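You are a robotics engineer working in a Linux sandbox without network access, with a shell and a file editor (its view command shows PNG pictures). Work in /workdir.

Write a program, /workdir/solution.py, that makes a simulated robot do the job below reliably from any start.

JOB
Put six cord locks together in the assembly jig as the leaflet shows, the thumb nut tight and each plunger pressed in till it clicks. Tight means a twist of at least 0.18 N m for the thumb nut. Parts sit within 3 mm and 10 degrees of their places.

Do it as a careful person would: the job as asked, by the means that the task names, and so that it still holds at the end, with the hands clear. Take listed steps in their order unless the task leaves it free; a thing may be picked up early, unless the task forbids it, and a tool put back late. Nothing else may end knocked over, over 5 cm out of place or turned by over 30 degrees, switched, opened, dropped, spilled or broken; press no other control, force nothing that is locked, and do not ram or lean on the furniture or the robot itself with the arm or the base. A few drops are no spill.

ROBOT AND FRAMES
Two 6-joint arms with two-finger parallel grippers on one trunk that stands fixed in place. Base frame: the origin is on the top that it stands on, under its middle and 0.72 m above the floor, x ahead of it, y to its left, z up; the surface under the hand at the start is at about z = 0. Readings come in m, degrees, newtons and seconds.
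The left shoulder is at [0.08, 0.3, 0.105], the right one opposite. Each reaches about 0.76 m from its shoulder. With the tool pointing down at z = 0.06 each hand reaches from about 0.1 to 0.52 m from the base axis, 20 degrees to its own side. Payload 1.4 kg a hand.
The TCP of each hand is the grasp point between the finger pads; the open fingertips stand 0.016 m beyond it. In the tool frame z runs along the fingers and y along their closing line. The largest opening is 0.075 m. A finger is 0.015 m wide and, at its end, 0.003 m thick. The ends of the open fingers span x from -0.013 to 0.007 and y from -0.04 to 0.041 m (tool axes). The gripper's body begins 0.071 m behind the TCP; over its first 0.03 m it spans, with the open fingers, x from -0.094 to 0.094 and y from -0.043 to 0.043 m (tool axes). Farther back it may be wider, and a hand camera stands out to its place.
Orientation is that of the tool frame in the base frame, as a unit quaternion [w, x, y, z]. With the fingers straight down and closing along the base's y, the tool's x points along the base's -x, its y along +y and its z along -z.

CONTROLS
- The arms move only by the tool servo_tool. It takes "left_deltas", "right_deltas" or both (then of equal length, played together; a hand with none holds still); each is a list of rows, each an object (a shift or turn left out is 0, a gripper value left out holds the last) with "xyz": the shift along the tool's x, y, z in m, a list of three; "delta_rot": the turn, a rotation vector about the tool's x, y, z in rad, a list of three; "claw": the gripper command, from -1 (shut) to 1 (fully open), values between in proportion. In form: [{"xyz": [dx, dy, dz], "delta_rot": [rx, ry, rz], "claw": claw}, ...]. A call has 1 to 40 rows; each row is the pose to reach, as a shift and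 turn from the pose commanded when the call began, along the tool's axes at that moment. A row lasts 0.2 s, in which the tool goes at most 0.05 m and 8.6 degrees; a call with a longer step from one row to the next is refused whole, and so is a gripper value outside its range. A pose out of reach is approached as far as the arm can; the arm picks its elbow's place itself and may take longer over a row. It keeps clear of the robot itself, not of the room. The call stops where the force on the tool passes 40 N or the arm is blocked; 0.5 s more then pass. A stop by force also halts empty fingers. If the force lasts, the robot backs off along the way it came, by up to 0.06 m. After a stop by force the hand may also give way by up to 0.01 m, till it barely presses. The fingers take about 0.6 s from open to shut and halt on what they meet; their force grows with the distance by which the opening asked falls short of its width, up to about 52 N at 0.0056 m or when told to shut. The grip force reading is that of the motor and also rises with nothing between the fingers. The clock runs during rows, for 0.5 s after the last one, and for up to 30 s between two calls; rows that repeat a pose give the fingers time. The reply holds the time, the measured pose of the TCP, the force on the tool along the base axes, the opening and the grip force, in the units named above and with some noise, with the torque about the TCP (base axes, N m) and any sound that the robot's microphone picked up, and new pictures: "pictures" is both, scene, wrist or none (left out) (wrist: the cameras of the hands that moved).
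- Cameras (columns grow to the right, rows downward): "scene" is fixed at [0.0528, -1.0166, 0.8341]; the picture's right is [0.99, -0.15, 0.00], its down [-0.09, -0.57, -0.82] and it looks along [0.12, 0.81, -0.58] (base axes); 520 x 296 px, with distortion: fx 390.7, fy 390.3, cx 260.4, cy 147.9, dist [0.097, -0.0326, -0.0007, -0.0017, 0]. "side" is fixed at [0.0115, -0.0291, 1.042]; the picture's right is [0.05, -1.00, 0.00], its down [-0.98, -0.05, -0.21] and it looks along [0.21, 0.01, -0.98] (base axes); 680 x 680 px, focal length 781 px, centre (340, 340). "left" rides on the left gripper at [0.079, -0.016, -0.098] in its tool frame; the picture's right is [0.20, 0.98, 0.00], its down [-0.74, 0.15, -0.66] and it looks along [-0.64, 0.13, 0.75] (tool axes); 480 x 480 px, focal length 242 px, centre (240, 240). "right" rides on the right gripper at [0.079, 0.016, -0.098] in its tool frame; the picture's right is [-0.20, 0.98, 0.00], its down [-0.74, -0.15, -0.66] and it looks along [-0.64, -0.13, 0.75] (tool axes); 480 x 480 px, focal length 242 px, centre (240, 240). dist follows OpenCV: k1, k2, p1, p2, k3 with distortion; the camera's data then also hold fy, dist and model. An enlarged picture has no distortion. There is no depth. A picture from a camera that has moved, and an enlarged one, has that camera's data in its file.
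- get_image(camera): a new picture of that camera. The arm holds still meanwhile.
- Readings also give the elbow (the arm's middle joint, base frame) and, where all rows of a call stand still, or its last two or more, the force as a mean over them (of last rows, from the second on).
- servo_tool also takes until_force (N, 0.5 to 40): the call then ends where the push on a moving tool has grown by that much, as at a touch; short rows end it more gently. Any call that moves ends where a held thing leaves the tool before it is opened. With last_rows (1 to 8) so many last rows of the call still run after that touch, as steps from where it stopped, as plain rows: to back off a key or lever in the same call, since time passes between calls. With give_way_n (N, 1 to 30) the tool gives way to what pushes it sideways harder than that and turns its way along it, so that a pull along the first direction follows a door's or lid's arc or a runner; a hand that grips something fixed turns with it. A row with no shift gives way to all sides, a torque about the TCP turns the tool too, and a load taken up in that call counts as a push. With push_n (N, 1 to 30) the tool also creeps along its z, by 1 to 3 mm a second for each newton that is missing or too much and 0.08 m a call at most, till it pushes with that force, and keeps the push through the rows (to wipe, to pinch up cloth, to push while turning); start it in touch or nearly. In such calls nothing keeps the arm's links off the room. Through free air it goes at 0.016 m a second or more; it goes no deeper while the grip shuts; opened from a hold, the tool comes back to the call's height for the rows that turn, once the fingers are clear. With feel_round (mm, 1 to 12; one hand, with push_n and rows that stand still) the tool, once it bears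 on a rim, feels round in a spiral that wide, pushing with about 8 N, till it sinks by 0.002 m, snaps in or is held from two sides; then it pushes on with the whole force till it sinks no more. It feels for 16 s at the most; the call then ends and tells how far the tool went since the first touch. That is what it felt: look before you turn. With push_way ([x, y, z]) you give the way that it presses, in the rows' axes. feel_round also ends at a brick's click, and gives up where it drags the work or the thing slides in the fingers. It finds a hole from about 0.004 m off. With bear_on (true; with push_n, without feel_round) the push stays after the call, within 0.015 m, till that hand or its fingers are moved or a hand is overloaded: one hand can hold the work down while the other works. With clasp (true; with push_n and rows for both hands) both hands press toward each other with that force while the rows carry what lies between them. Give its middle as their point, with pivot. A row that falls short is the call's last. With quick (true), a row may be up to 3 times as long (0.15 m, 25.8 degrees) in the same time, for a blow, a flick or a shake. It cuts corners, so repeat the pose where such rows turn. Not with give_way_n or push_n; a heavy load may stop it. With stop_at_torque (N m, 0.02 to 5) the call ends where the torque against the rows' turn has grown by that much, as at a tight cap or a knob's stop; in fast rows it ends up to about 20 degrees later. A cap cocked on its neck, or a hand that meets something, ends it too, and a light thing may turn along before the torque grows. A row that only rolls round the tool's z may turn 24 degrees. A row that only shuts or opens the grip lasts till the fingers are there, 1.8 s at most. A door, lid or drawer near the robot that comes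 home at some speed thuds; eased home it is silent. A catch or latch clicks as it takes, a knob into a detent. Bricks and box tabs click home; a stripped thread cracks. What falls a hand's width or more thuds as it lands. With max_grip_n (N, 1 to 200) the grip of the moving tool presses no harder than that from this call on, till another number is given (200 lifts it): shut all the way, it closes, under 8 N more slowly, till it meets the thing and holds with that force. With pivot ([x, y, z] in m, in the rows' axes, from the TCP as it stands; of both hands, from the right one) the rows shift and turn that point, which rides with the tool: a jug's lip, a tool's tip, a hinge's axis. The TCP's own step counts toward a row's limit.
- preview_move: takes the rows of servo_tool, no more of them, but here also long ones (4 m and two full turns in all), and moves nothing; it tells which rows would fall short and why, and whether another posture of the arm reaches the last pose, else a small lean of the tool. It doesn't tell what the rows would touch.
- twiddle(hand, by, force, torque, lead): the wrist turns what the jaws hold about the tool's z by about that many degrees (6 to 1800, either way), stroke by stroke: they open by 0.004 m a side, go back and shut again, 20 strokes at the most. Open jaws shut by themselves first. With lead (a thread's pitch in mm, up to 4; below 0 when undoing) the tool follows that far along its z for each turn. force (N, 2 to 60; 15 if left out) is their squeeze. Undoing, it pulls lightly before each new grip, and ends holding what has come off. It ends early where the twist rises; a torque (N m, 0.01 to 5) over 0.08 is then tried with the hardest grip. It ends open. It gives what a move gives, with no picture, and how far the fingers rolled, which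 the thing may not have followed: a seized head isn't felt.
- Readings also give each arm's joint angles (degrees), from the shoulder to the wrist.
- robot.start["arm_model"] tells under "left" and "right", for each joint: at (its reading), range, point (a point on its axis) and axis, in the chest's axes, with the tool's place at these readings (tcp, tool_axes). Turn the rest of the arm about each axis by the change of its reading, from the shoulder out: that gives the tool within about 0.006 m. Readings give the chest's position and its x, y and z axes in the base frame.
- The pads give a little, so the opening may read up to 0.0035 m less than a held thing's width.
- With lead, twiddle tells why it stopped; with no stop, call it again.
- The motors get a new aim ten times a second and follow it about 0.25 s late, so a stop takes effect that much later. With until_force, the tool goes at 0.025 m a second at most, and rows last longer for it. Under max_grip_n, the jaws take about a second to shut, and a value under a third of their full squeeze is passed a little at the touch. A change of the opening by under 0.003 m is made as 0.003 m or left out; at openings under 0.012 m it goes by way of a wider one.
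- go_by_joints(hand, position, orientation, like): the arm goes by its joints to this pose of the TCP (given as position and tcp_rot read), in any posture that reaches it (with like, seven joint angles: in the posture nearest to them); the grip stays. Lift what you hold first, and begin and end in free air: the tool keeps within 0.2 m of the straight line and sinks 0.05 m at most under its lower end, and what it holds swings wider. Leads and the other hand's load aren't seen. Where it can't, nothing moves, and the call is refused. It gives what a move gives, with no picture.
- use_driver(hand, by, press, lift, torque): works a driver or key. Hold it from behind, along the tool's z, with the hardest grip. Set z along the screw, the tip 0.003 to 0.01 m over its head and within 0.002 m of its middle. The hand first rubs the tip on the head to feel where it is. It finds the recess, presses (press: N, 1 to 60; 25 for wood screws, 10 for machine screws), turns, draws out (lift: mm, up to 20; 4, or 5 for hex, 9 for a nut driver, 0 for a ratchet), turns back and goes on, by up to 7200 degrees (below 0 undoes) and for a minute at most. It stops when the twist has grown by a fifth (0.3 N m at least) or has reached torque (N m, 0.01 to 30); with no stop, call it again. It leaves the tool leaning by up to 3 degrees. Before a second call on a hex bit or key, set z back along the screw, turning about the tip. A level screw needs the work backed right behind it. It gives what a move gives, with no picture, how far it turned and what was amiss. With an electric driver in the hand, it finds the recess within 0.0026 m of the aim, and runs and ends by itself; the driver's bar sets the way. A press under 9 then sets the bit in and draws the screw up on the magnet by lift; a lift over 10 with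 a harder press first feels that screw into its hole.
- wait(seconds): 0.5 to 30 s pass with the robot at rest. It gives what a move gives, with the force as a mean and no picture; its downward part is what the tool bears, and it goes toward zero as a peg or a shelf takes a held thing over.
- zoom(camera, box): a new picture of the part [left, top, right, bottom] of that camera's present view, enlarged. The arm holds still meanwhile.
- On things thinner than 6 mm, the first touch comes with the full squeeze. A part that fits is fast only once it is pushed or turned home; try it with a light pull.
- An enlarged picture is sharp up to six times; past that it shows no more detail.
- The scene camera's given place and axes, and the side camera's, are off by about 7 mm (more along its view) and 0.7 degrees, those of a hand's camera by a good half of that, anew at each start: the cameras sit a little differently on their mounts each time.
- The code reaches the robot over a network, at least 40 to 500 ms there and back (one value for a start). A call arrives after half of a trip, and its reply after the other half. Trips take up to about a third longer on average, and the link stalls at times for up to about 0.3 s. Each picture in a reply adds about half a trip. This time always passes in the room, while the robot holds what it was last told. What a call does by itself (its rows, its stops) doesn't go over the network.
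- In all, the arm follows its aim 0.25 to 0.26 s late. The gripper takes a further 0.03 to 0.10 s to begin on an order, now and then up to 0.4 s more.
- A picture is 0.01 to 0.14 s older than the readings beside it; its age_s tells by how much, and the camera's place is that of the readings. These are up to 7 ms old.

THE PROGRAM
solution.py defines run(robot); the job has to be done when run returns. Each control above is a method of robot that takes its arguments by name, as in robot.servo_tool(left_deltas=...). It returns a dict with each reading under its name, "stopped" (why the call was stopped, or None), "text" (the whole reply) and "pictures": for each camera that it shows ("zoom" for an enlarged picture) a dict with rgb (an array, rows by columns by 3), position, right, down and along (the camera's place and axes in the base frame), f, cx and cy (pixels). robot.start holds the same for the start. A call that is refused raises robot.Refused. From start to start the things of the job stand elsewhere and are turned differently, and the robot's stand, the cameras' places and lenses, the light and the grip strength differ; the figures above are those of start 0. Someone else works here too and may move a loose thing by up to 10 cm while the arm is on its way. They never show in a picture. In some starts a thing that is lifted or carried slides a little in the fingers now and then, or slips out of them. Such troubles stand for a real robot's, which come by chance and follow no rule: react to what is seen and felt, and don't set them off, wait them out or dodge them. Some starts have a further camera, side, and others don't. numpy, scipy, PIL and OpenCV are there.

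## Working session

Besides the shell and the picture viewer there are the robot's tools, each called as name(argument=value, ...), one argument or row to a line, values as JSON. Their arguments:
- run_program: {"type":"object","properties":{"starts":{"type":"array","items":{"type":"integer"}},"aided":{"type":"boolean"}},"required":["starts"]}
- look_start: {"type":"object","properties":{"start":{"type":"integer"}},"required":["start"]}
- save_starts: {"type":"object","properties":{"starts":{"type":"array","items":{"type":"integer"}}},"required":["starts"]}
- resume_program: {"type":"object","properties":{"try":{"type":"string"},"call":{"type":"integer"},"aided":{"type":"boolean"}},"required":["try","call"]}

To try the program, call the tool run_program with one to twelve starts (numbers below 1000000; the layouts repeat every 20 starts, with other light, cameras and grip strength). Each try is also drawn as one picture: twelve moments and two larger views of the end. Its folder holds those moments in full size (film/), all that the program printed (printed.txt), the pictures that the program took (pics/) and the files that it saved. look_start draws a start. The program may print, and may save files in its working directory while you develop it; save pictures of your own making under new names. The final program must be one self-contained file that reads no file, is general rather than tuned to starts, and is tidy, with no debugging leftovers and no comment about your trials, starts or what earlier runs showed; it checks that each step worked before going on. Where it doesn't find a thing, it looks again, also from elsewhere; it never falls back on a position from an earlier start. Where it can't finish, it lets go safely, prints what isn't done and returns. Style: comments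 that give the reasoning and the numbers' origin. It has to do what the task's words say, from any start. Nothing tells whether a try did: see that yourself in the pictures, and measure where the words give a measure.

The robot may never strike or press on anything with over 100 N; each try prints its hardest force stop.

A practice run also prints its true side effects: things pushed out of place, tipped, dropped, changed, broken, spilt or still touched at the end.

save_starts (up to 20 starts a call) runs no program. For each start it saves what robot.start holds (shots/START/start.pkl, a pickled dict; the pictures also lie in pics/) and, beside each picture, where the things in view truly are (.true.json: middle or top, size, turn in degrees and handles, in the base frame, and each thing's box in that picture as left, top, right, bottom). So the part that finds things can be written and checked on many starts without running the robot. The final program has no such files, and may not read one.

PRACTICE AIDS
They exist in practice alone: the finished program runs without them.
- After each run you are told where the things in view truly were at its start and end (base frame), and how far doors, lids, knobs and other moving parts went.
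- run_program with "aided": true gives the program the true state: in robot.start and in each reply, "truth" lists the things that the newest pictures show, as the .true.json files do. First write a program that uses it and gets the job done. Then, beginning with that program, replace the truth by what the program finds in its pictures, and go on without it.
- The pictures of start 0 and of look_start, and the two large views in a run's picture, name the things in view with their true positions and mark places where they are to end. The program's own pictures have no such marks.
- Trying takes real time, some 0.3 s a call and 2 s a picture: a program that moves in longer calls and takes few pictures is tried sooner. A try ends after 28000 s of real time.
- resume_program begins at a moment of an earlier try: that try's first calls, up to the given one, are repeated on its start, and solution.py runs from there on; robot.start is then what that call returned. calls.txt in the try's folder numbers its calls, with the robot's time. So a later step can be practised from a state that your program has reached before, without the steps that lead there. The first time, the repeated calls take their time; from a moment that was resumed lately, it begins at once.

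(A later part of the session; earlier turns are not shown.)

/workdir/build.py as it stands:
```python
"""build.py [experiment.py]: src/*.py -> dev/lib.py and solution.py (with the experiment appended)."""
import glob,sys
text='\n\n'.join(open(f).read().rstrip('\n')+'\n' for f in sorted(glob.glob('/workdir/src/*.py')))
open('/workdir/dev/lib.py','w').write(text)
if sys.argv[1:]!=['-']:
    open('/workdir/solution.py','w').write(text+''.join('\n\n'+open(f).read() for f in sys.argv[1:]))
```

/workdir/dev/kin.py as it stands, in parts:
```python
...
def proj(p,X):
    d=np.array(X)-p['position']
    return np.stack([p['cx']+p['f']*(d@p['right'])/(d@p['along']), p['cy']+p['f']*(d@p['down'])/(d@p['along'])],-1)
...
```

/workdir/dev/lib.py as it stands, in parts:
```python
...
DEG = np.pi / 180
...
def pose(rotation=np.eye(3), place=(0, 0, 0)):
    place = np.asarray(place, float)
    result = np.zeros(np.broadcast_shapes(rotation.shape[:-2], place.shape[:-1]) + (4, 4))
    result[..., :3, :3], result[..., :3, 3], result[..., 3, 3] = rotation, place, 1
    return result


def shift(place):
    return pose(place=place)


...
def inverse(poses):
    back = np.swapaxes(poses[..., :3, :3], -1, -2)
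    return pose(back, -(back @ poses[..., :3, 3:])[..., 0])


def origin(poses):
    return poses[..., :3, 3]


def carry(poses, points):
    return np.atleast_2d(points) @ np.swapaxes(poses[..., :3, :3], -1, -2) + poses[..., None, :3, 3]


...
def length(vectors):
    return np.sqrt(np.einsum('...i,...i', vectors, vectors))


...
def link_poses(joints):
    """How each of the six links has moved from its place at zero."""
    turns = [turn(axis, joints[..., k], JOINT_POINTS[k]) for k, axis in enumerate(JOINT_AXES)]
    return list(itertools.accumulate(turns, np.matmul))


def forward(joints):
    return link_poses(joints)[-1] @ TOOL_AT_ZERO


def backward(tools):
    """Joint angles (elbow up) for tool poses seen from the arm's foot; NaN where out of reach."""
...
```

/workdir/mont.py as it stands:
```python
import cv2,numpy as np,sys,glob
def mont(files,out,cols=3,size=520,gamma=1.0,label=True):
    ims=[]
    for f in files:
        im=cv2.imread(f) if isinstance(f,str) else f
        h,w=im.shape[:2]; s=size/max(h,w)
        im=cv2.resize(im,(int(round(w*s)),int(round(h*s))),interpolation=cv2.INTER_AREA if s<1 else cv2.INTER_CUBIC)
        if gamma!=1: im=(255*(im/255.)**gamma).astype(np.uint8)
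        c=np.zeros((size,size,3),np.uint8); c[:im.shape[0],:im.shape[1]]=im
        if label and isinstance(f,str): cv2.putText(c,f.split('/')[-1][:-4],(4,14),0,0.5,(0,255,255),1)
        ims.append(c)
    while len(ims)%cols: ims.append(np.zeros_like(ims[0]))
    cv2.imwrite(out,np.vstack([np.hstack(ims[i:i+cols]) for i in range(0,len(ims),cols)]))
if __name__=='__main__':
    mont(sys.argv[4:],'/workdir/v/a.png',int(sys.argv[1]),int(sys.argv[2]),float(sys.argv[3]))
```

```bash
cd /workdir && cat > dev/prev.py <<'E'
import sys,pickle,collections; sys.path[:0]=['/workdir/dev']
from lib import *
np.set_printoptions(precision=0,suppress=True,linewidth=170)
out=pickle.load(open('/workdir/runs/012_start0/d.pkl','rb'))
good=[];bad=[];C=collections.Counter()
for Q,t in out:
    m=re.search(r'\(row (\d+): ([^;]*); short by ([\d.]+) m and ([\d.]+)',t)
    if not m: good+=list(Q[-3:]);C['ok']+=1;continue
    k=int(m[1])-1;C[m[2]]+=1;bad.append((Q[k],m[2][:22],float(m[3])*1000,float(m[4])));good+=list(Q[max(k-3,0):k-1])
if __name__=='__main__':
  print(C)
  for q,a,b,c in sorted(bad,key=lambda x:x[0][0])[::2]:
    T=forward(q);print(q/DEG,'tcp',origin(T),'cam',carry(T,[88,-17,-108])[0],a,b,c)
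E
python3 dev/prev.py; python3 - <<'E'
import pickle
s=pickle.load(open('/workdir/shots/0/start.pkl','rb'));print([(k,type(v).__name__) for k,v in s.items()]);print(s['arm_model']['left']);print(s['arm_model'].keys())
for n in (1,7,13,777781):
    s=pickle.load(open(f'/workdir/shots/{n}/start.pkl','rb'));print(s['chest position'],s['left_position'],s['right_position'])
E
```

```text
Counter({'ok': 485, "the arm would meet the robot's body": 192, 'joint 6 at its end (1 is at the shoulder)': 22, 'joint 4 at its end (1 is at the shoulder)': 1})
[-127.  -32.   50.  -12.   31.  -73.] tcp [  40. -151.  118.] cam [  66. -136.  255.] the arm would meet the 3.0 3.0
[-119.  -41.   56.  -23.   33.   65.] tcp [  -3. -127.   63.] cam [-106.  -39.  102.] the arm would meet the 6.0 2.0
[-111.  -35.   68.  -58.    2.  -86.] tcp [ -26. -211.   23.] cam [  75. -176.  113.] the arm would meet the 11.0 6.0
[-107.  -21.   37.  -32.    9.  -56.] tcp [  -3. -230.  115.] cam [  68. -151.  208.] the arm would meet the 4.0 2.0
[-104.   -7.   28.  -12.   20.   92.] tcp [ -36. -202.   94.] cam [-158. -201.  162.] the arm would meet the 7.0 1.0
[-102.  -25.   51.  -26.   -0.  -86.] tcp [  10. -160.   51.] cam [ 100. -156.  159.] the arm would meet the 3.0 2.0
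[-102.   -8.   40.  -30.    2.  -45.] tcp [  -1. -189.   50.] cam [  58. -128.  161.] the arm would meet the 13.0 6.0
[-100.    6.   33.  -31.   31.  -67.] tcp [  77. -250.   68.] cam [  91. -221.  204.] the arm would meet the 10.0 6.0
[ -98.  -13.   41.  -28.   -0. -110.] tcp [  11. -223.   61.] cam [  97. -250.  169.] the arm would meet the 11.0 336.0
[-98.   6.  33. -17.   6. -15.] tcp [  10. -151.   55.] cam [  11. -107.  189.] the arm would meet the 3.0 2.0
[-97. -61.  57. -20.  12.  27.] tcp [  5. -91.  72.] cam [-59.  20. 129.] the arm would meet the 7.0 1.0
[-97.   7.  24. -16.   5. -54.] tcp [  27. -212.   69.] cam [  81. -184.  196.] the arm would meet the 6.0 3.0
[-96.  -5.  35. -29.  -0. -66.] tcp [  17. -223.   59.] cam [  95. -180.  167.] the arm would meet the 9.0 5.0
[-95. -18.  41. -53.  17.  26.] tcp [   5. -277.   94.] cam [ -68. -164.  132.] the arm would meet the 8.0 2.0
[-95.   2.  26. -36.  28.  53.] tcp [  21. -284.   69.] cam [ -95. -226.  121.] the arm would meet the 6.0 1.0
[-94.   7.  25. -21.  15. -32.] tcp [  48. -213.   70.] cam [  56. -153.  197.] the arm would meet the 12.0 6.0
[-94.   6.  14. -11.   0. -48.] tcp [  16. -234.  106.] cam [  73. -184.  224.] the arm would meet the 5.0 2.0
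[-93.  28.  19. -26.  36. -23.] tcp [ 100. -249.   28.] cam [  54. -202.  152.] the arm would meet the 4.0 2.0
[-91.  13.   9. -22.  -0. -23.] tcp [  15. -288.   86.] cam [  35. -200.  194.] the arm would meet the 7.0 2.0
[-90.  -1.  35. -44.  21.  59.] tcp [  25. -270.   39.] cam [ -92. -228.  103.] the arm would meet the 4.0 0.0
[-89. -25.  51. -28.  -9. -73.] tcp [  18. -152.   46.] cam [ 113. -105.  138.] the arm would meet the 12.0 7.0
[-88.  -3.  23. -23.  -1. -14.] tcp [  15. -226.   96.] cam [  19. -132.  200.] the arm would meet the 6.0 2.0
[-88.   8.   8. -15.  -1.  18.] tcp [  -6. -262.  114.] cam [ -51. -188.  224.] the arm would meet the 7.0 1.0
[-88.   6.  15. -10.  -9.  39.] tcp [ -46. -223.  112.] cam [ -97. -191.  239.] the arm would meet the 6.0 0.0
[-87.  21.  13. -10.  13.  60.] tcp [  11. -231.   49.] cam [ -94. -244.  140.] the arm would meet the 9.0 1.0
[-86.   7.  17. -25.  -8. -62.] tcp [  34. -281.   77.] cam [ 114. -217.  174.] the arm would meet the 4.0 2.0
[-86. -26.  47. -22.  -5.   5.] tcp [ -11. -114.   69.] cam [-32. -28. 178.] the arm would meet the 9.0 2.0
[-85. -29.  55. -23.  31.  83.] tcp [  59. -114.   44.] cam [ -73. -135.   90.] the arm would meet the 5.0 2.0
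[-84.  10.  36. -18.  -5.  84.] tcp [ -41. -172.   25.] cam [-115. -239.  124.] the arm would meet the 11.0 2.0
[-84.  10.  23. -27.   5. -40.] tcp [  69. -240.   51.] cam [  96. -171.  170.] the arm would meet the 6.0 3.0
[-84.   2.  30. -32.  -0. -20.] tcp [  39. -223.   50.] cam [  43. -133.  158.] the arm would meet the 4.0 1.0
[-82. -21.  54. -33.  -0. -84.] tcp [  65. -150.   27.] cam [ 147. -112.  135.] the arm would meet the 4.0 3.0
[-81. -27.  47. -20.  -0.  38.] tcp [  -8. -119.   73.] cam [-84. -71. 181.] the arm would meet the 3.0 0.0
[-80.  10.  19. -29.  -0.  38.] tcp [  19. -275.   59.] cam [ -57. -228.  167.] the arm would meet the 8.0 0.0
[-77. -24.  44. -24.  -1.  -5.] tcp [  33. -131.   74.] cam [  4. -39. 176.] the arm would meet the 11.0 3.0
[-75.  16.  26. -15. -27.  41.] tcp [ -49. -207.   68.] cam [ -59. -222.  207.] the arm would meet the 4.0 1.0
[-73.  -1.  43. -12.  15. -21.] tcp [ 82. -69.  70.] cam [ 63. -50. 208.] the arm would meet the 7.0 4.0
[ -71.  -32.   55.  -26.    5. -107.] tcp [ 103. -124.   51.] cam [ 180. -104.  167.] the arm would meet the 5.0 4.0
[-67. -22.  45. -23.  -0.  -3.] tcp [  51. -116.   71.] cam [  5. -39. 179.] the arm would meet the 11.0 2.0
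[-64. -42.  47. -27. -14. -30.] tcp [  47. -141.  101.] cam [ 47. -14. 159.] the arm would meet the 8.0 3.0
[-59. -14.  42. -15. -25. -26.] tcp [  12. -123.   80.] cam [ 37. -33. 185.] the arm would meet the 6.0 1.0
[-53.  11.  44. -22.  10. -13.] tcp [ 87. -54.  22.] cam [ 65. -49. 161.] the arm would meet the 4.0 1.0
[-50. -33.  52. -16.  16.  95.] tcp [ 78. -88.  58.] cam [  12. -183.  137.] the arm would meet the 10.0 4.0
[-48. -36.  46. -10. -10. -79.] tcp [ 82. -70.  89.] cam [135.  22. 181.] the arm would meet the 10.0 5.0
[-46. -30.  47. -10.  11. -52.] tcp [107. -18.  94.] cam [ 99.  46. 219.] the arm would meet the 6.0 2.0
[-41. -45.  54. -20. -29. -55.] tcp [  50. -107.   76.] cam [ 61.  24. 126.] the arm would meet the 11.0 4.0
[-36. -36.  49. -14.  -0. -83.] tcp [118. -32.  79.] cam [145.  54. 187.] the arm would meet the 3.0 2.0
[-36. -38.  45. -31.  -3.  -4.] tcp [ 132. -101.  105.] cam [ 27. -32. 167.] the arm would meet the 3.0 1.0
[-32. -22.  51. -38. -13. -29.] tcp [ 131. -102.   40.] cam [ 73.  -6. 125.] the arm would meet the 3.0 1.0
[-28. -33.  56. -22. -14.  84.] tcp [  64. -127.   61.] cam [  45. -186.  186.] the arm would meet the 8.0 3.0
[-26. -22.  48. -12.  -2. -81.] tcp [107. -12.  61.] cam [142.  70. 170.] the arm would meet the 7.0 3.0
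[-24. -33.  57. -24.  -0. -85.] tcp [129.  -9.  41.] cam [142.  80. 149.] the arm would meet the 9.0 4.0
[-22. -58.  58. -20.  28.  48.] tcp [104.  12.  70.] cam [  2. -75. 111.] the arm would meet the 9.0 3.0
[-17. -33.  42.  -9.  -0. -52.] tcp [106.   3. 107.] cam [ 59.  79. 215.] the arm would meet the 5.0 1.0
[-17. -35.  43.  -5.   0.  77.] tcp [ 84. -69. 109.] cam [  58. -155.  216.] the arm would meet the 5.0 3.0
[-13. -35.  50. -15.  -0. -78.] tcp [119.  17.  74.] cam [104. 105. 182.] the arm would meet the 4.0 1.0
[ -8. -32.  43. -20.  -2. -10.] tcp [127. -16.  95.] cam [ 23.   2. 188.] the arm would meet the 4.0 0.0
[ -7. -31.  48. -17.  -0. -34.] tcp [101.  12.  78.] cam [ 24.  57. 186.] the arm would meet the 4.0 0.0
[ -4. -26.  44.  -6.  27.  24.] tcp [ 71.  54. 107.] cam [  9. -37. 193.] the arm would meet the 8.0 2.0
[ -2. -33.  55. -22.  -0.  82.] tcp [120. -48.  52.] cam [ 122. -137.  160.] the arm would meet the 6.0 3.0
[  1.  -8.  49. -18.  14. -26.] tcp [80. 60. 55.] cam [ 44.  56. 191.] the arm would meet the 5.0 1.0
[  6. -32.  45. -13.  -0.  55.] tcp [110. -26.  91.] cam [  82. -111.  199.] the arm would meet the 4.0 2.0
[  7. -30.  58. -30.  -7. -66.] tcp [122.  36.  28.] cam [ 56. 114. 125.] the arm would meet the 8.0 1.0
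[  8. -24.  50. -29.   1.  10.] tcp [126.  11.  49.] cam [ 42. -34. 153.] the arm would meet the 3.0 1.0
[ 10. -18.  48. -11.  19. -41.] tcp [63. 95. 89.] cam [ 26.  95. 225.] the arm would meet the 9.0 1.0
[ 11. -57.  48. -19.   9.  15.] tcp [102.  37. 117.] cam [ -4. -42. 166.] the arm would meet the 3.0 1.0
[ 14. -25.  46. -21.  -0. -21.] tcp [112.  44.  73.] cam [ 23.  37. 181.] the arm would meet the 7.0 1.0
[ 17. -13.  46. -33.  -0. -11.] tcp [146.  55.  41.] cam [ 61.  29. 149.] the arm would meet the 3.0 0.0
[ 20. -69.  78. -44.  -4. 105.] tcp [176.   4.  30.] cam [170. -75. 146.] the arm would meet the 9.0 5.0
[  34.  -31.   54.  -20.   -8. -101.] tcp [98. 90. 47.] cam [ 44. 178. 142.] the arm would meet the 5.0 1.0
[ 34. -34.  44. -11.  -0.  51.] tcp [100.  27.  98.] cam [110. -62. 206.] the arm would meet the 9.0 5.0
[ 39. -35.  49. -14.  -0. -96.] tcp [ 69. 112.  79.] cam [  6. 176. 187.] the arm would meet the 3.0 0.0
[ 41. -27.  52. -23.   8. -69.] tcp [ 50. 128.  57.] cam [-22. 146. 177.] the arm would meet the 10.0 0.0
[ 46. -29.  56. -27.  -0. -79.] tcp [ 59. 124.  38.] cam [-24. 157. 146.] the arm would meet the 9.0 0.0
[ 48. -55.  46. -12. -25. -41.] tcp [ 93.  37. 123.] cam [-38.  19. 169.] the arm would meet the 8.0 2.0
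[ 49. -33.  46. -29.   6. -11.] tcp [ 81. 135.  89.] cam [ 13.  40. 167.] the arm would meet the 11.0 2.0
[ 51. -26.  44.  -9.  25.  19.] tcp [  6.  99. 102.] cam [ 32.  -6. 192.] the arm would meet the 10.0 3.0
[ 51. -23.  44. -22.  -0.  -7.] tcp [ 73. 101.  74.] cam [ 22.  27. 182.] the arm would meet the 11.0 3.0
[ 56. -34.  45. -11.   0. -55.] tcp [ 25. 102.  94.] cam [-62.  83. 203.] the arm would meet the 12.0 1.0
[ 56. -47.  54. -19.  11.  36.] tcp [47. 80. 70.] cam [ 73. -33. 149.] the arm would meet the 5.0 2.0
[ 58. -29.  42. -13.  -0.  -6.] tcp [ 49.  87. 100.] cam [  8.   7. 208.] the arm would meet the 10.0 3.0
[ 60. -34.  51. -18.  -0. -84.] tcp [ 23. 126.  67.] cam [-64. 146. 175.] the arm would meet the 12.0 0.0
[ 61.  -2.  45. -22.  -8.  -4.] tcp [69. 83. 37.] cam [ 43.  46. 170.] the arm would meet the 10.0 3.0
[ 62. -44.  44. -22.  -7. -13.] tcp [ 71. 113. 113.] cam [ -1.  12. 180.] the arm would meet the 10.0 3.0
[ 64.  -6.  42. -16.  -6.  16.] tcp [74. 83. 62.] cam [ 83.  36. 194.] the arm would meet the 10.0 5.0
[ 65. -36.  51. -15.  -0.  80.] tcp [86. 81. 73.] cam [168.  45. 181.] the arm would meet the 7.0 5.0
[ 66.   7.  39. -14.   7. -10.] tcp [ 15. 104.  54.] cam [ 22.  80. 192.] the arm would meet the 9.0 2.0
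[ 66. -35.  62. -57.  24.  84.] tcp [ 69. 226.  54.] cam [174. 152. 111.] joint 6 at its end (1  8.0 135.0
[ 69. -16.  34. -23.  29.  90.] tcp [ 40. 221. 100.] cam [165. 186. 152.] joint 6 at its end (1  9.0 146.0
[ 70. -21.  46. -18.   3. -25.] tcp [  9. 108.  70.] cam [-30.  44. 189.] the arm would meet the 8.0 2.0
[  72.  -33.   54.  -24.    7. -102.] tcp [-15. 157.  60.] cam [-87. 179. 178.] the arm would meet the 6.0 0.0
[ 74. -25.  49. -33. -32. -31.] tcp [109. 131.  71.] cam [  3.  62. 132.] the arm would meet the 12.0 4.0
[ 75. -32.  49. -17.  -0.  37.] tcp [51. 86. 75.] cam [ 99.  11. 183.] the arm would meet the 6.0 4.0
[ 77. -17.  54. -37.  -0.  78.] tcp [ 78. 152.  19.] cam [165. 131. 127.] joint 6 at its end (1  6.0 135.0
[ 79. -38.  42. -12.  -1.  -5.] tcp [ 16.  97. 112.] cam [  5.  -7. 206.] the arm would meet the 12.0 4.0
[ 80.  -9.  43. -35.   7.  75.] tcp [ 58. 204.  37.] cam [156. 178. 134.] joint 6 at its end (1  7.0 148.0
[ 81. -16.  37. -40.  28.  70.] tcp [  1. 265.  97.] cam [123. 215. 143.] joint 6 at its end (1  10.0 162.0
[ 83. -36.  51. -20.   3.  28.] tcp [24. 98. 71.] cam [ 76.  12. 169.] the arm would meet the 4.0 2.0
[ 84. -10.  54. -25. -23.  41.] tcp [100.  83.  45.] cam [122.  68. 183.] the arm would meet the 6.0 7.0
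[ 84.  -7.  36. -30.  -8.  77.] tcp [ 87. 218.  67.] cam [160. 206. 186.] joint 6 at its end (1  8.0 138.0
[ 86.   3.  20. -24. -17.  72.] tcp [108. 262. 105.] cam [161. 248. 234.] joint 6 at its end (1  9.0 142.0
[ 91. -12.  45. -55.  -8.  68.] tcp [ 59. 280.  62.] cam [132. 218. 165.] joint 6 at its end (1  10.0 149.0
[ 95.  -5.  27. -29.  -3.  66.] tcp [ 26. 261.  95.] cam [110. 234. 204.] joint 6 at its end (1  10.0 154.0
[ 98.  19.  19. -21. -37.  57.] tcp [ 93. 275.  83.] cam [ 94. 281. 223.] joint 4 at its end (1  16.0 273.0
[103.  21.  40. -18. -20.  -9.] tcp [ 26. 105.  26.] cam [ -8. 101. 162.] the arm would meet the 11.0 7.0
[105. -23.  52. -28.  -0.  27.] tcp [-11. 121.  43.] cam [ 60.  66. 151.] the arm would meet the 9.0 4.0
[109. -10.  53. -34. -28.  32.] tcp [ 53. 151.  41.] cam [ 71. 107. 173.] the arm would meet the 4.0 3.0
[113. -21.  49. -16. -13.  42.] tcp [ 27. 108.  71.] cam [ 79. 101. 202.] the arm would meet the 8.0 353.0
[('stopped', 'NoneType'), ('text', 'str'), ('clock', 'float'), ('left_position', 'list'), ('left_tcp_rot', 'list'), ('left_contact_force', 'list'), ('left_wrist_torque', 'list'), ('left_finger_gap', 'float'), ('left_gripper_force', 'float'), ('left_joint angles', 'list'), ('left_elbow', 'list'), ('right_position', 'list'), ('right_tcp_rot', 'list'), ('right_contact_force', 'list'), ('right_wrist_torque', 'list'), ('right_finger_gap', 'float'), ('right_gripper_force', 'float'), ('right_joint angles', 'list'), ('right_elbow', 'list'), ('chest position', 'list'), ('chest axes', 'list'), ('pictures', 'dict'), ('arm_model', 'dict')]
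{'at': [0.25, 24.92, 0.0, 72.61, 82.37, 89.84, 0.34], 'range': [[-148.0, 173.0], [-88.0, 118.0], [0.0, 0.0], [2.0, 175.0], [-88.0, 88.0], [2.0, 178.0], [-118.0, 118.0]], 'point': [[0.06, 0.3, -0.0409], [0.08, 0.2999, 0.0], [0.08, 0.2999, 0.0], [0.1912, 0.2994, 0.2395], [0.442, 0.2983, 0.2669], [0.4816, 0.2982, 0.193], [0.4422, 0.2982, 0.1576]], 'axis': [[0.0, 0.0, -1.0], [0.0044, 1.0, 0.0], [0.0, 0.0, 0.0], [0.0044, 1.0, 0.0], [0.0044, 1.0, 0.0], [1.0, -0.0044, 0.002], [-0.002, 0.0028, 1.0]], 'slides': [False, False, False, False, False, False, False], 'tcp': [0.3984, 0.2978, 0.0265], 'tool_axes': [[-1.0, -0.0016, -0.002], [-0.0016, 1.0, -0.0028], [0.002, -0.0028, -1.0]]}
dict_keys(['left', 'right'])
[-0.0, -0.0002, 0.1049] [0.3989, 0.2979, 0.1149] [0.3998, -0.2978, 0.13]
[-0.0001, -0.0, 0.105] [0.3976, 0.2978, 0.1307] [0.3995, -0.2979, 0.1304]
[0.0001, -0.0, 0.1049] [0.3986, 0.2974, 0.1313] [0.3976, -0.2982, 0.1307]
[0.0001, -0.0002, 0.105] [0.3993, 0.2979, 0.1147] [0.3994, -0.2979, 0.1298]
```

```bash
cd /workdir && cat runs/006_start16/solution.py | head -60; ls runs/006_start16/pics/*.png | xargs -n1 basename | tr '\n' ' '; python3 - <<'E'
import pickle
d=pickle.load(open('/workdir/runs/006_start16/d.pkl','rb'));print(type(d),len(d));print([type(x) for x in d[0]] if not isinstance(d[0],dict) else d[0].keys())
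E
```

```text
import sys,pickle; sys.path.insert(0,'/workdir/dev')
from kin import *
def run(robot):
    a=Arm(robot,'right'); S=robot.start['pictures']['side']; out=[]
    def z(X,w,cam='side',P=None): out.append((a.R,a.p,a.r['right_finger_gap'],zoomat(robot,cam,P or S,X,w)))
    p=np.array([.3,-.2,.14])
    y=p-S['position'];y/=np.linalg.norm(y);x=np.cross(y,[0,0,-1.]);x/=np.linalg.norm(x)
    R=np.array([x,y,np.cross(x,y)]).T@rot([0,-20*D,0])
    a.line(a.cR,a.cp+[-.05,0,0.02])
    jmove(a,R,p);z(p+R@[-.02,0,-.11],480);z(p+R@[-.03,0,-.04],220);z(p,113)
    R2=R@rot([0,0,-90*D])
    jmove(a,R2,p);z(p+R2@[-.02,0,-.11],480);z(p+R2@[0,0,-.04],260);z(p,140)
    a.line(a.cR,a.cp,claw=-.7);z(p+R2@[0,0,-.04],260);z(p,113)
    jmove(a,down(0,-30),[.42,-.3,.2])
    for X in ([.24,-.13,.02],[.24,0,.02],[.24,.13,.02],[.13,-.17,0],[.33,-.2,0],[.43,0,0]):
        z(X,113)
    pickle.dump(out,open('d.pkl','wb'))
000_left.png 000_right.png 000_scene.png 000_side.png 003_zoom.png 004_zoom.png 005_zoom.png 008_zoom.png 009_zoom.png 010_zoom.png 012_zoom.png 013_zoom.png 016_zoom.png 017_zoom.png 018_zoom.png 019_zoom.png 020_zoom.png 021_zoom.png <class 'list'> 14
[<class 'numpy.ndarray'>, <class 'numpy.ndarray'>, <class 'float'>, <class 'dict'>]
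```

```bash
cd /workdir && cat > src/c_body.py <<'E'
# ---------------------------------------------------------------------------------------------
# The robot's shape, as balls (x, y, z, radius) that were laid over enlarged pictures of it
# ---------------------------------------------------------------------------------------------

TIP = 16            # the fingertips stand this far beyond the TCP
TIP_HALF = 6.5      # half the width of a finger's end
WIDEST = 75


def beads(first, last, radius):
    """A row of overlapping balls."""
    count = int(length(np.subtract(last, first)) / max(1.3 * radius, 2.5)) + 2
    return np.c_[np.linspace(first, last, count), np.full(count, radius)]


def finger_shape():
    """A wedge: straight on the camera's side, slanting at 43 degrees on the other."""
    rows = []
    for back in (1.4, 3.5, 6, 9, 12, 16, 20, 25, 31, 38, 47, 58):
        radius = np.interp(back, [0, 23, 66], [1.4, 3.3, 13])
        heel = -TIP_HALF - back * np.tan(43 * DEG) + 1.37 * radius
        rows.append(beads([TIP_HALF - radius, radius, TIP - back], [heel, radius, TIP - back],
                          radius))
    return np.vstack(rows)


FINGER = finger_shape()
UPPER_ARM = np.vstack([beads([0, 0, 0], [0, 0, 45], 48), beads([20, 0, 105], [20, 0, 369], 42)])
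FOREARM = beads([45, 0, 415], [265, 0, 429], 40)
WRIST = beads([265, 0, 355], [312, 0, 355], 40)
MAST_RADIUS = 58


def fingers(gap):
    one = FINGER + [0, gap / 2, 0, 0]
    return np.vstack([one, one * [1, -1, 1, 1]])


def palm():
    slides = [beads([x, -42, -70], [x, 42, -70], 21) for x in (-80, -56, -32, -8)]
    return np.vstack(slides + [beads([-44, 0, -105], [-44, 0, -166], 35)])


def camera_stalk(side):
    return np.vstack([beads([-10, 0, -115], [70, -15 * side, -112], 9), [88, -17 * side, -108, 21]])
E
python3 build.py - && cat > dev/ov.py <<'E'
import sys,pickle; sys.path[:0]=['/workdir/dev','/workdir']
from lib import *
from kin import proj
from mont import mont
d=pickle.load(open('/workdir/runs/006_start16/d.pkl','rb'));ims=[]
for k in (0,1,3,4,6,7):
    R,p,g,P=d[k];T=pose(R,p*1000);foot=shift([60,-300,0]);L=link_poses(backward(inverse(foot)@T));im=cv2.resize((255*(P['rgb'][:,:,::-1]/255)**.6).astype(np.uint8),None,fx=1,fy=1)
    for M,B in ((T,fingers(g*1000)[::1]),(T,palm()),(T,camera_stalk(-1)),(foot@L[3],WRIST),(foot@L[2],FOREARM)):
        c=carry(M,B[:,:3])/1000;uv=proj(P,c);r=B[:,3]/1000*P['f']/((c-P['position'])@P['along']);m=np.zeros(im.shape[:2],np.uint8)
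        for a,b in zip(uv,r): cv2.circle(m,tuple(a.astype(int)),int(b),1,-1)
        cv2.drawContours(im,cv2.findContours(m,0,1)[0],-1,(0,255,255),1)
    ims.append(im)
mont(ims,'/workdir/v/a.png',3,520);print(len(FINGER),len(palm()))
E
python3 dev/ov.py
```

```text
76 23
```

View /workdir/v/a.png

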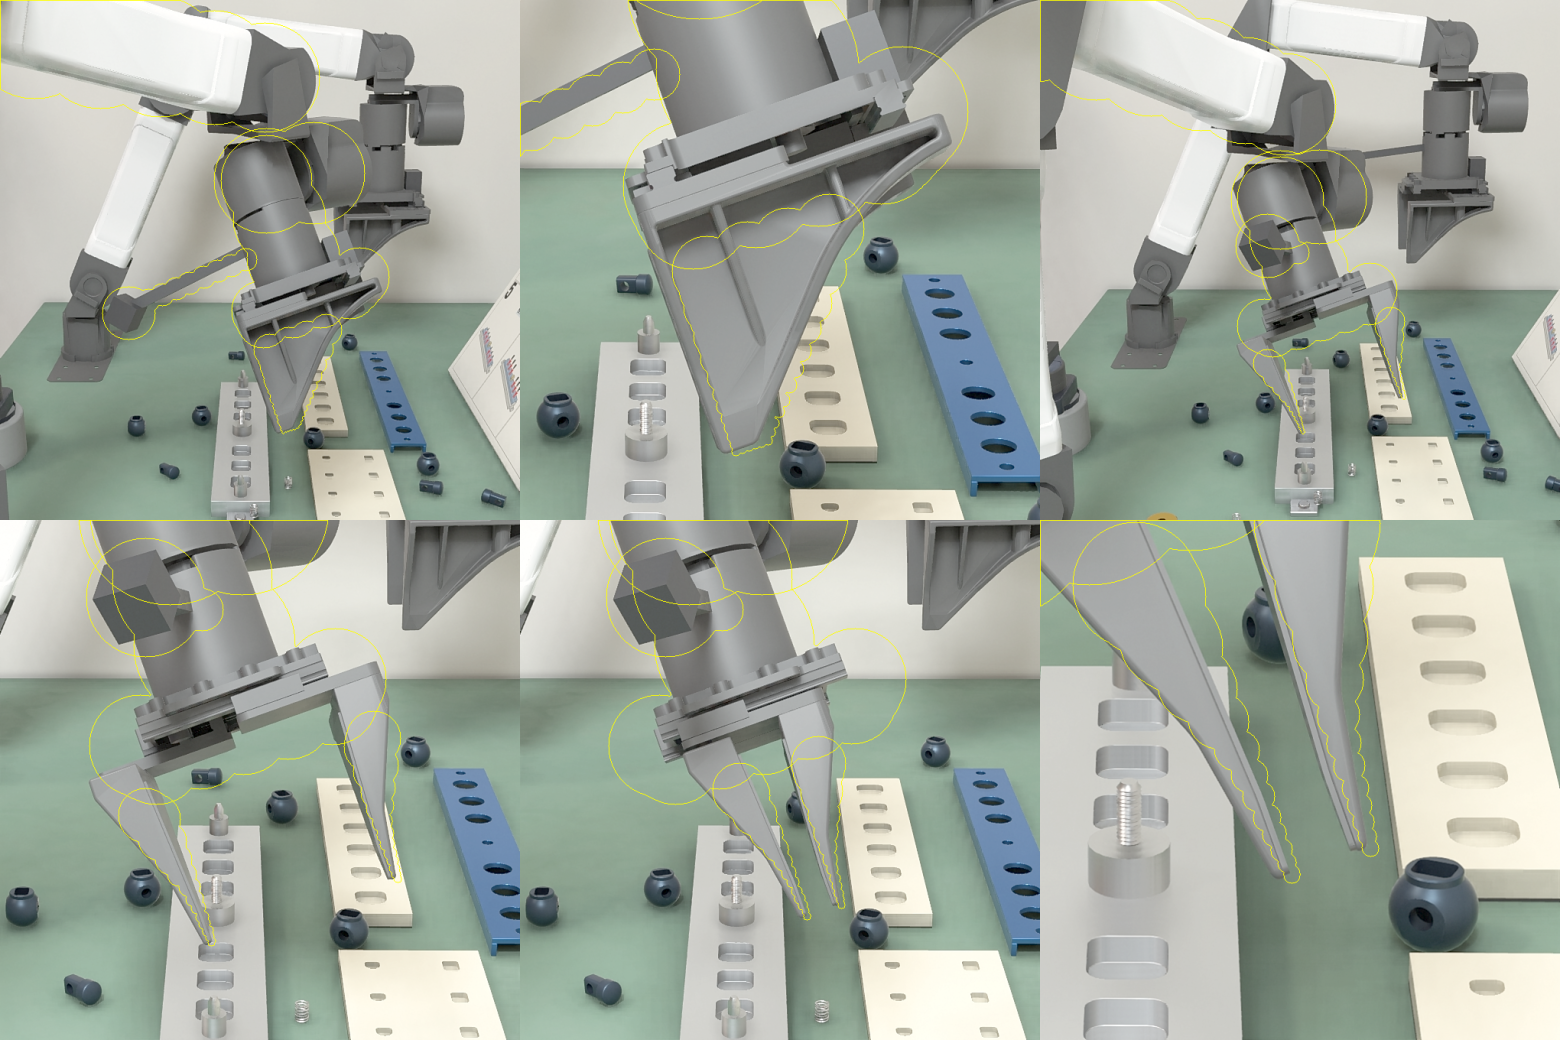

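```bash
cd /workdir && sed -i 's/47, 58):/47, 56, 66):/; s/\[x, -42, -70\], \[x, 42, -70\]/[x, -32, -70], [x, 32, -70]/' src/c_body.py && python3 build.py - && cat > dev/prev2.py <<'E'
from prev import *
G=np.array(good);B=np.array([b[0] for b in bad if 'meet' in b[1]])
def sep(A,TA,B,TB):
    a=carry(TA,A[:,:3]);b=carry(TB,B[:,:3]);return (length(a[:,:,None]-b[:,None])-A[:,None,3]-B[:,3]).min((1,2))
def feats(Q):
    L=link_poses(Q);T=forward(Q);H=np.vstack([palm(),fingers(75)]);C=camera_stalk(1)
    def mast(A,TA,lo,hi):
        a=carry(TA,A[:,:3]);d=length(a[...,:2]+[60,300])-A[:,3];return np.where((a[...,2]-A[:,3]<hi)&(a[...,2]+A[:,3]>lo),d,999).min(1)
    return np.array([sep(C,T,UPPER_ARM[:2],L[0]),sep(C,T,UPPER_ARM[2:],L[1]),sep(H,T,UPPER_ARM[:2],L[0]),sep(H,T,UPPER_ARM[2:],L[1]),np.minimum(mast(C,T,0,110),mast(H,T,0,110)),np.min([mast(C,T,110,999),mast(H,T,110,999),mast(WRIST,L[3],0,999),mast(FOREARM,L[2],0,999)],0)]).T
g,b=feats(G),feats(B);print(len(g),len(b),len(UPPER_ARM))
for k in range(6): print(k,np.sort(g[:,k])[:12])
th=np.sort(g,0)[1]
e=b-th;k=e.argmin(1)
for j in range(6): print(j,th[j],np.sort(b[k==j,j])[::-1][:14])
i=np.argsort(-e.min(1))[:8]
for j in i: print(B[j]/DEG,b[j],origin(forward(B[j])))
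E
cd dev && python3 prev2.py; cd ..; python3 mont.py 3 560 .7 shots/{16,3,9,12,18,7}/pics/000_side.png
```

```text
1885 192 8
0 [20. 23. 28. 32. 37. 37. 40. 40. 41. 42. 43. 43.]
1 [-14. -14. -12. -11. -11. -11. -10. -10. -10. -10. -10.  -9.]
2 [ 4. 12. 15. 17. 19. 19. 21. 23. 23. 26. 26. 26.]
3 [ 5.  6.  6.  7.  7.  7.  7.  8.  8. 10. 10. 10.]
4 [19. 22. 25. 25. 26. 27. 29. 30. 30. 33. 33. 33.]
5 [-21. -18. -15. -14. -11.  -8.  -6.  -4.  -4.  -3.  -2.  -1.]
0 23.325172550472388 [31.]
1 -13.63472126303077 [ 0. -1. -1. -2. -3. -3. -4. -4. -4. -5. -5. -5. -7. -7.]
2 11.602266196334526 [37. 21. 11.]
3 5.909251520484496 [48. 47. 46. 40. 37. 37. 36. 33. 31. 31. 31. 30. 30. 29.]
4 21.82659206788177 [72. 55. 55. 52. 45. 41. 40. 38. 34. 32. 31. 31. 31. 30.]
5 -17.895161741521996 [ 21.  12.   7.  -1.  -1.  -2.  -5.  -5. -10. -14. -16. -31.]
[-48.   2.  61. -53. -47.  47.] [114.  84.  71.  74.  72. 126.] [ -16. -197.   21.]
[ 64. -22.  41. -16.  35.  93.] [145. 116.  87.  48. 424. 226.] [ 16. 170.  92.]
[109. -10.  53. -34. -28.  32.] [113.  60.  55.  47. 405. 285.] [ 53. 151.  41.]
[ 84.  -8.  40. -18.  -7.  22.] [115.  42.  52.  46. 406. 296.] [ 51. 120.  66.]
[-107.  -21.   37.  -32.    9.  -56.] [163. 111. 139. 103. 101.  21.] [  -3. -230.  115.]
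[-82. -21.  54. -33.  -0. -84.] [131.  96.  54.  40.  93.  89.] [  65. -150.   27.]
[-84.  10.  36. -18.  -5.  84.] [180. 146.  86.  74.  55.  49.] [ -41. -172.   25.]
[-80.   4.  23. -27.   1.  68.] [242. 196. 176. 149.  55.  16.] [   9. -271.   70.]
```

View /workdir/v/a.png

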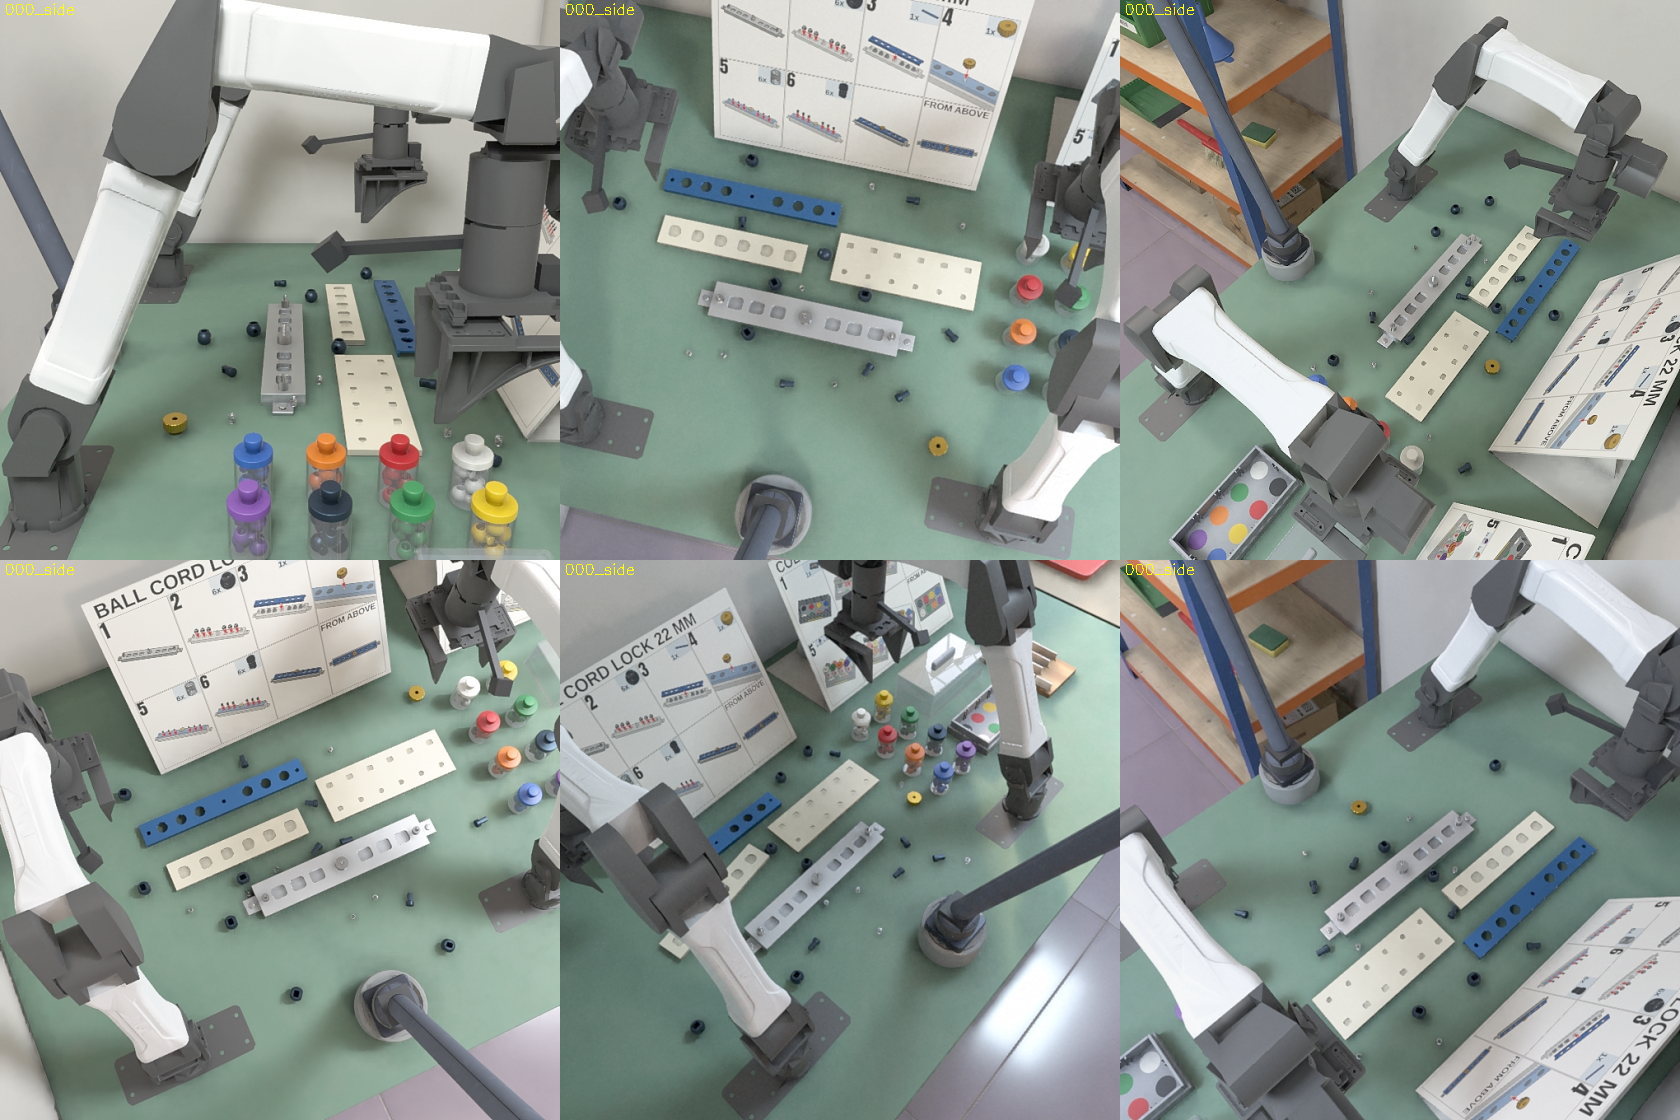

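```bash
cd /workdir && cat > dev/prev3.py <<'E'
from prev import *
from scipy.optimize import minimize
G=np.array(good);B=np.array([b[0] for b in bad if 'meet' in b[1]]);Q=np.vstack([G,B]);y=np.r_[np.ones(len(G)),-np.ones(len(B))]
L=link_poses(Q);T=forward(Q)
def seg(P,M,a,b):
    p=(inverse(M)@np.c_[P,np.ones(len(P))][...,None])[:,:3,0];a=np.array(a,float);b=np.array(b,float);t=np.clip((p-a)@(b-a)/((b-a)@(b-a)),0,1);return length(p-a-t[:,None]*(b-a))
def f(x):
    o=[]
    for c,r in (([88,-17,-108],x[0]),([x[1],x[2],x[3]],x[4]),([x[1],-x[2],x[3]],x[4]),([0,40,10],x[5]),([0,-40,10],x[5]),([-44,0,-166],x[10])):
        P=carry(T,c)[:,0]
        o+=[seg(P,L[1],[20,0,105],[20,0,369])-r-40,seg(P,L[0],[0,0,0],[0,0,70])-r-x[6],seg(P,np.eye(4)+0*T,[-60,-300,0],[-60,-300,x[7]])-r-x[8],seg(P,np.eye(4)+0*T,[-60,-300,0],[-60,-300,900])-r-x[9]]
    return np.min(o,0)
x=np.array([20,-44,40,-50,60,20,40,80,60,20,60.])
for s in (10,5,3):
    x=minimize(lambda x:(np.logaddexp(0,-y*f(x)/s)*np.where(y>0,1,4)).sum(),x,method='Powell',options=dict(maxfev=1200)).x
    d=f(x);print(x,np.sort(d[y>0])[:12],np.sort(d[y<0])[::-1][:12])
E
cd dev && time python3 prev3.py
```

```text
[ 17. -28.  18. -71.  71.  18.  16.  60.  45.   2.  62.] [-20. -18. -17. -17. -16. -15. -15. -15. -15. -15. -14. -14.] [34. 31. 25. 24. 22. 21. 20. 20. 14. 13. 13. 13.]
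[ 17. -28.  18. -73.  72.  17.  16.  58.  45.   1.  60.] [-20. -19. -17. -17. -16. -16. -15. -15. -15. -14. -13. -13.] [34. 31. 25. 23. 23. 22. 21. 20. 16. 13. 12. 12.]
[ 17. -28.  16. -76.  74.  19.  16.  67.  40.   1.  60.] [-20. -20. -19. -19. -18. -17. -16. -16. -15. -15. -15. -14.] [34. 31. 25. 23. 22. 22. 21. 20. 19. 13. 12. 12.]
real	0m15.441s
user	0m15.567s
sys	0m0.056s
```

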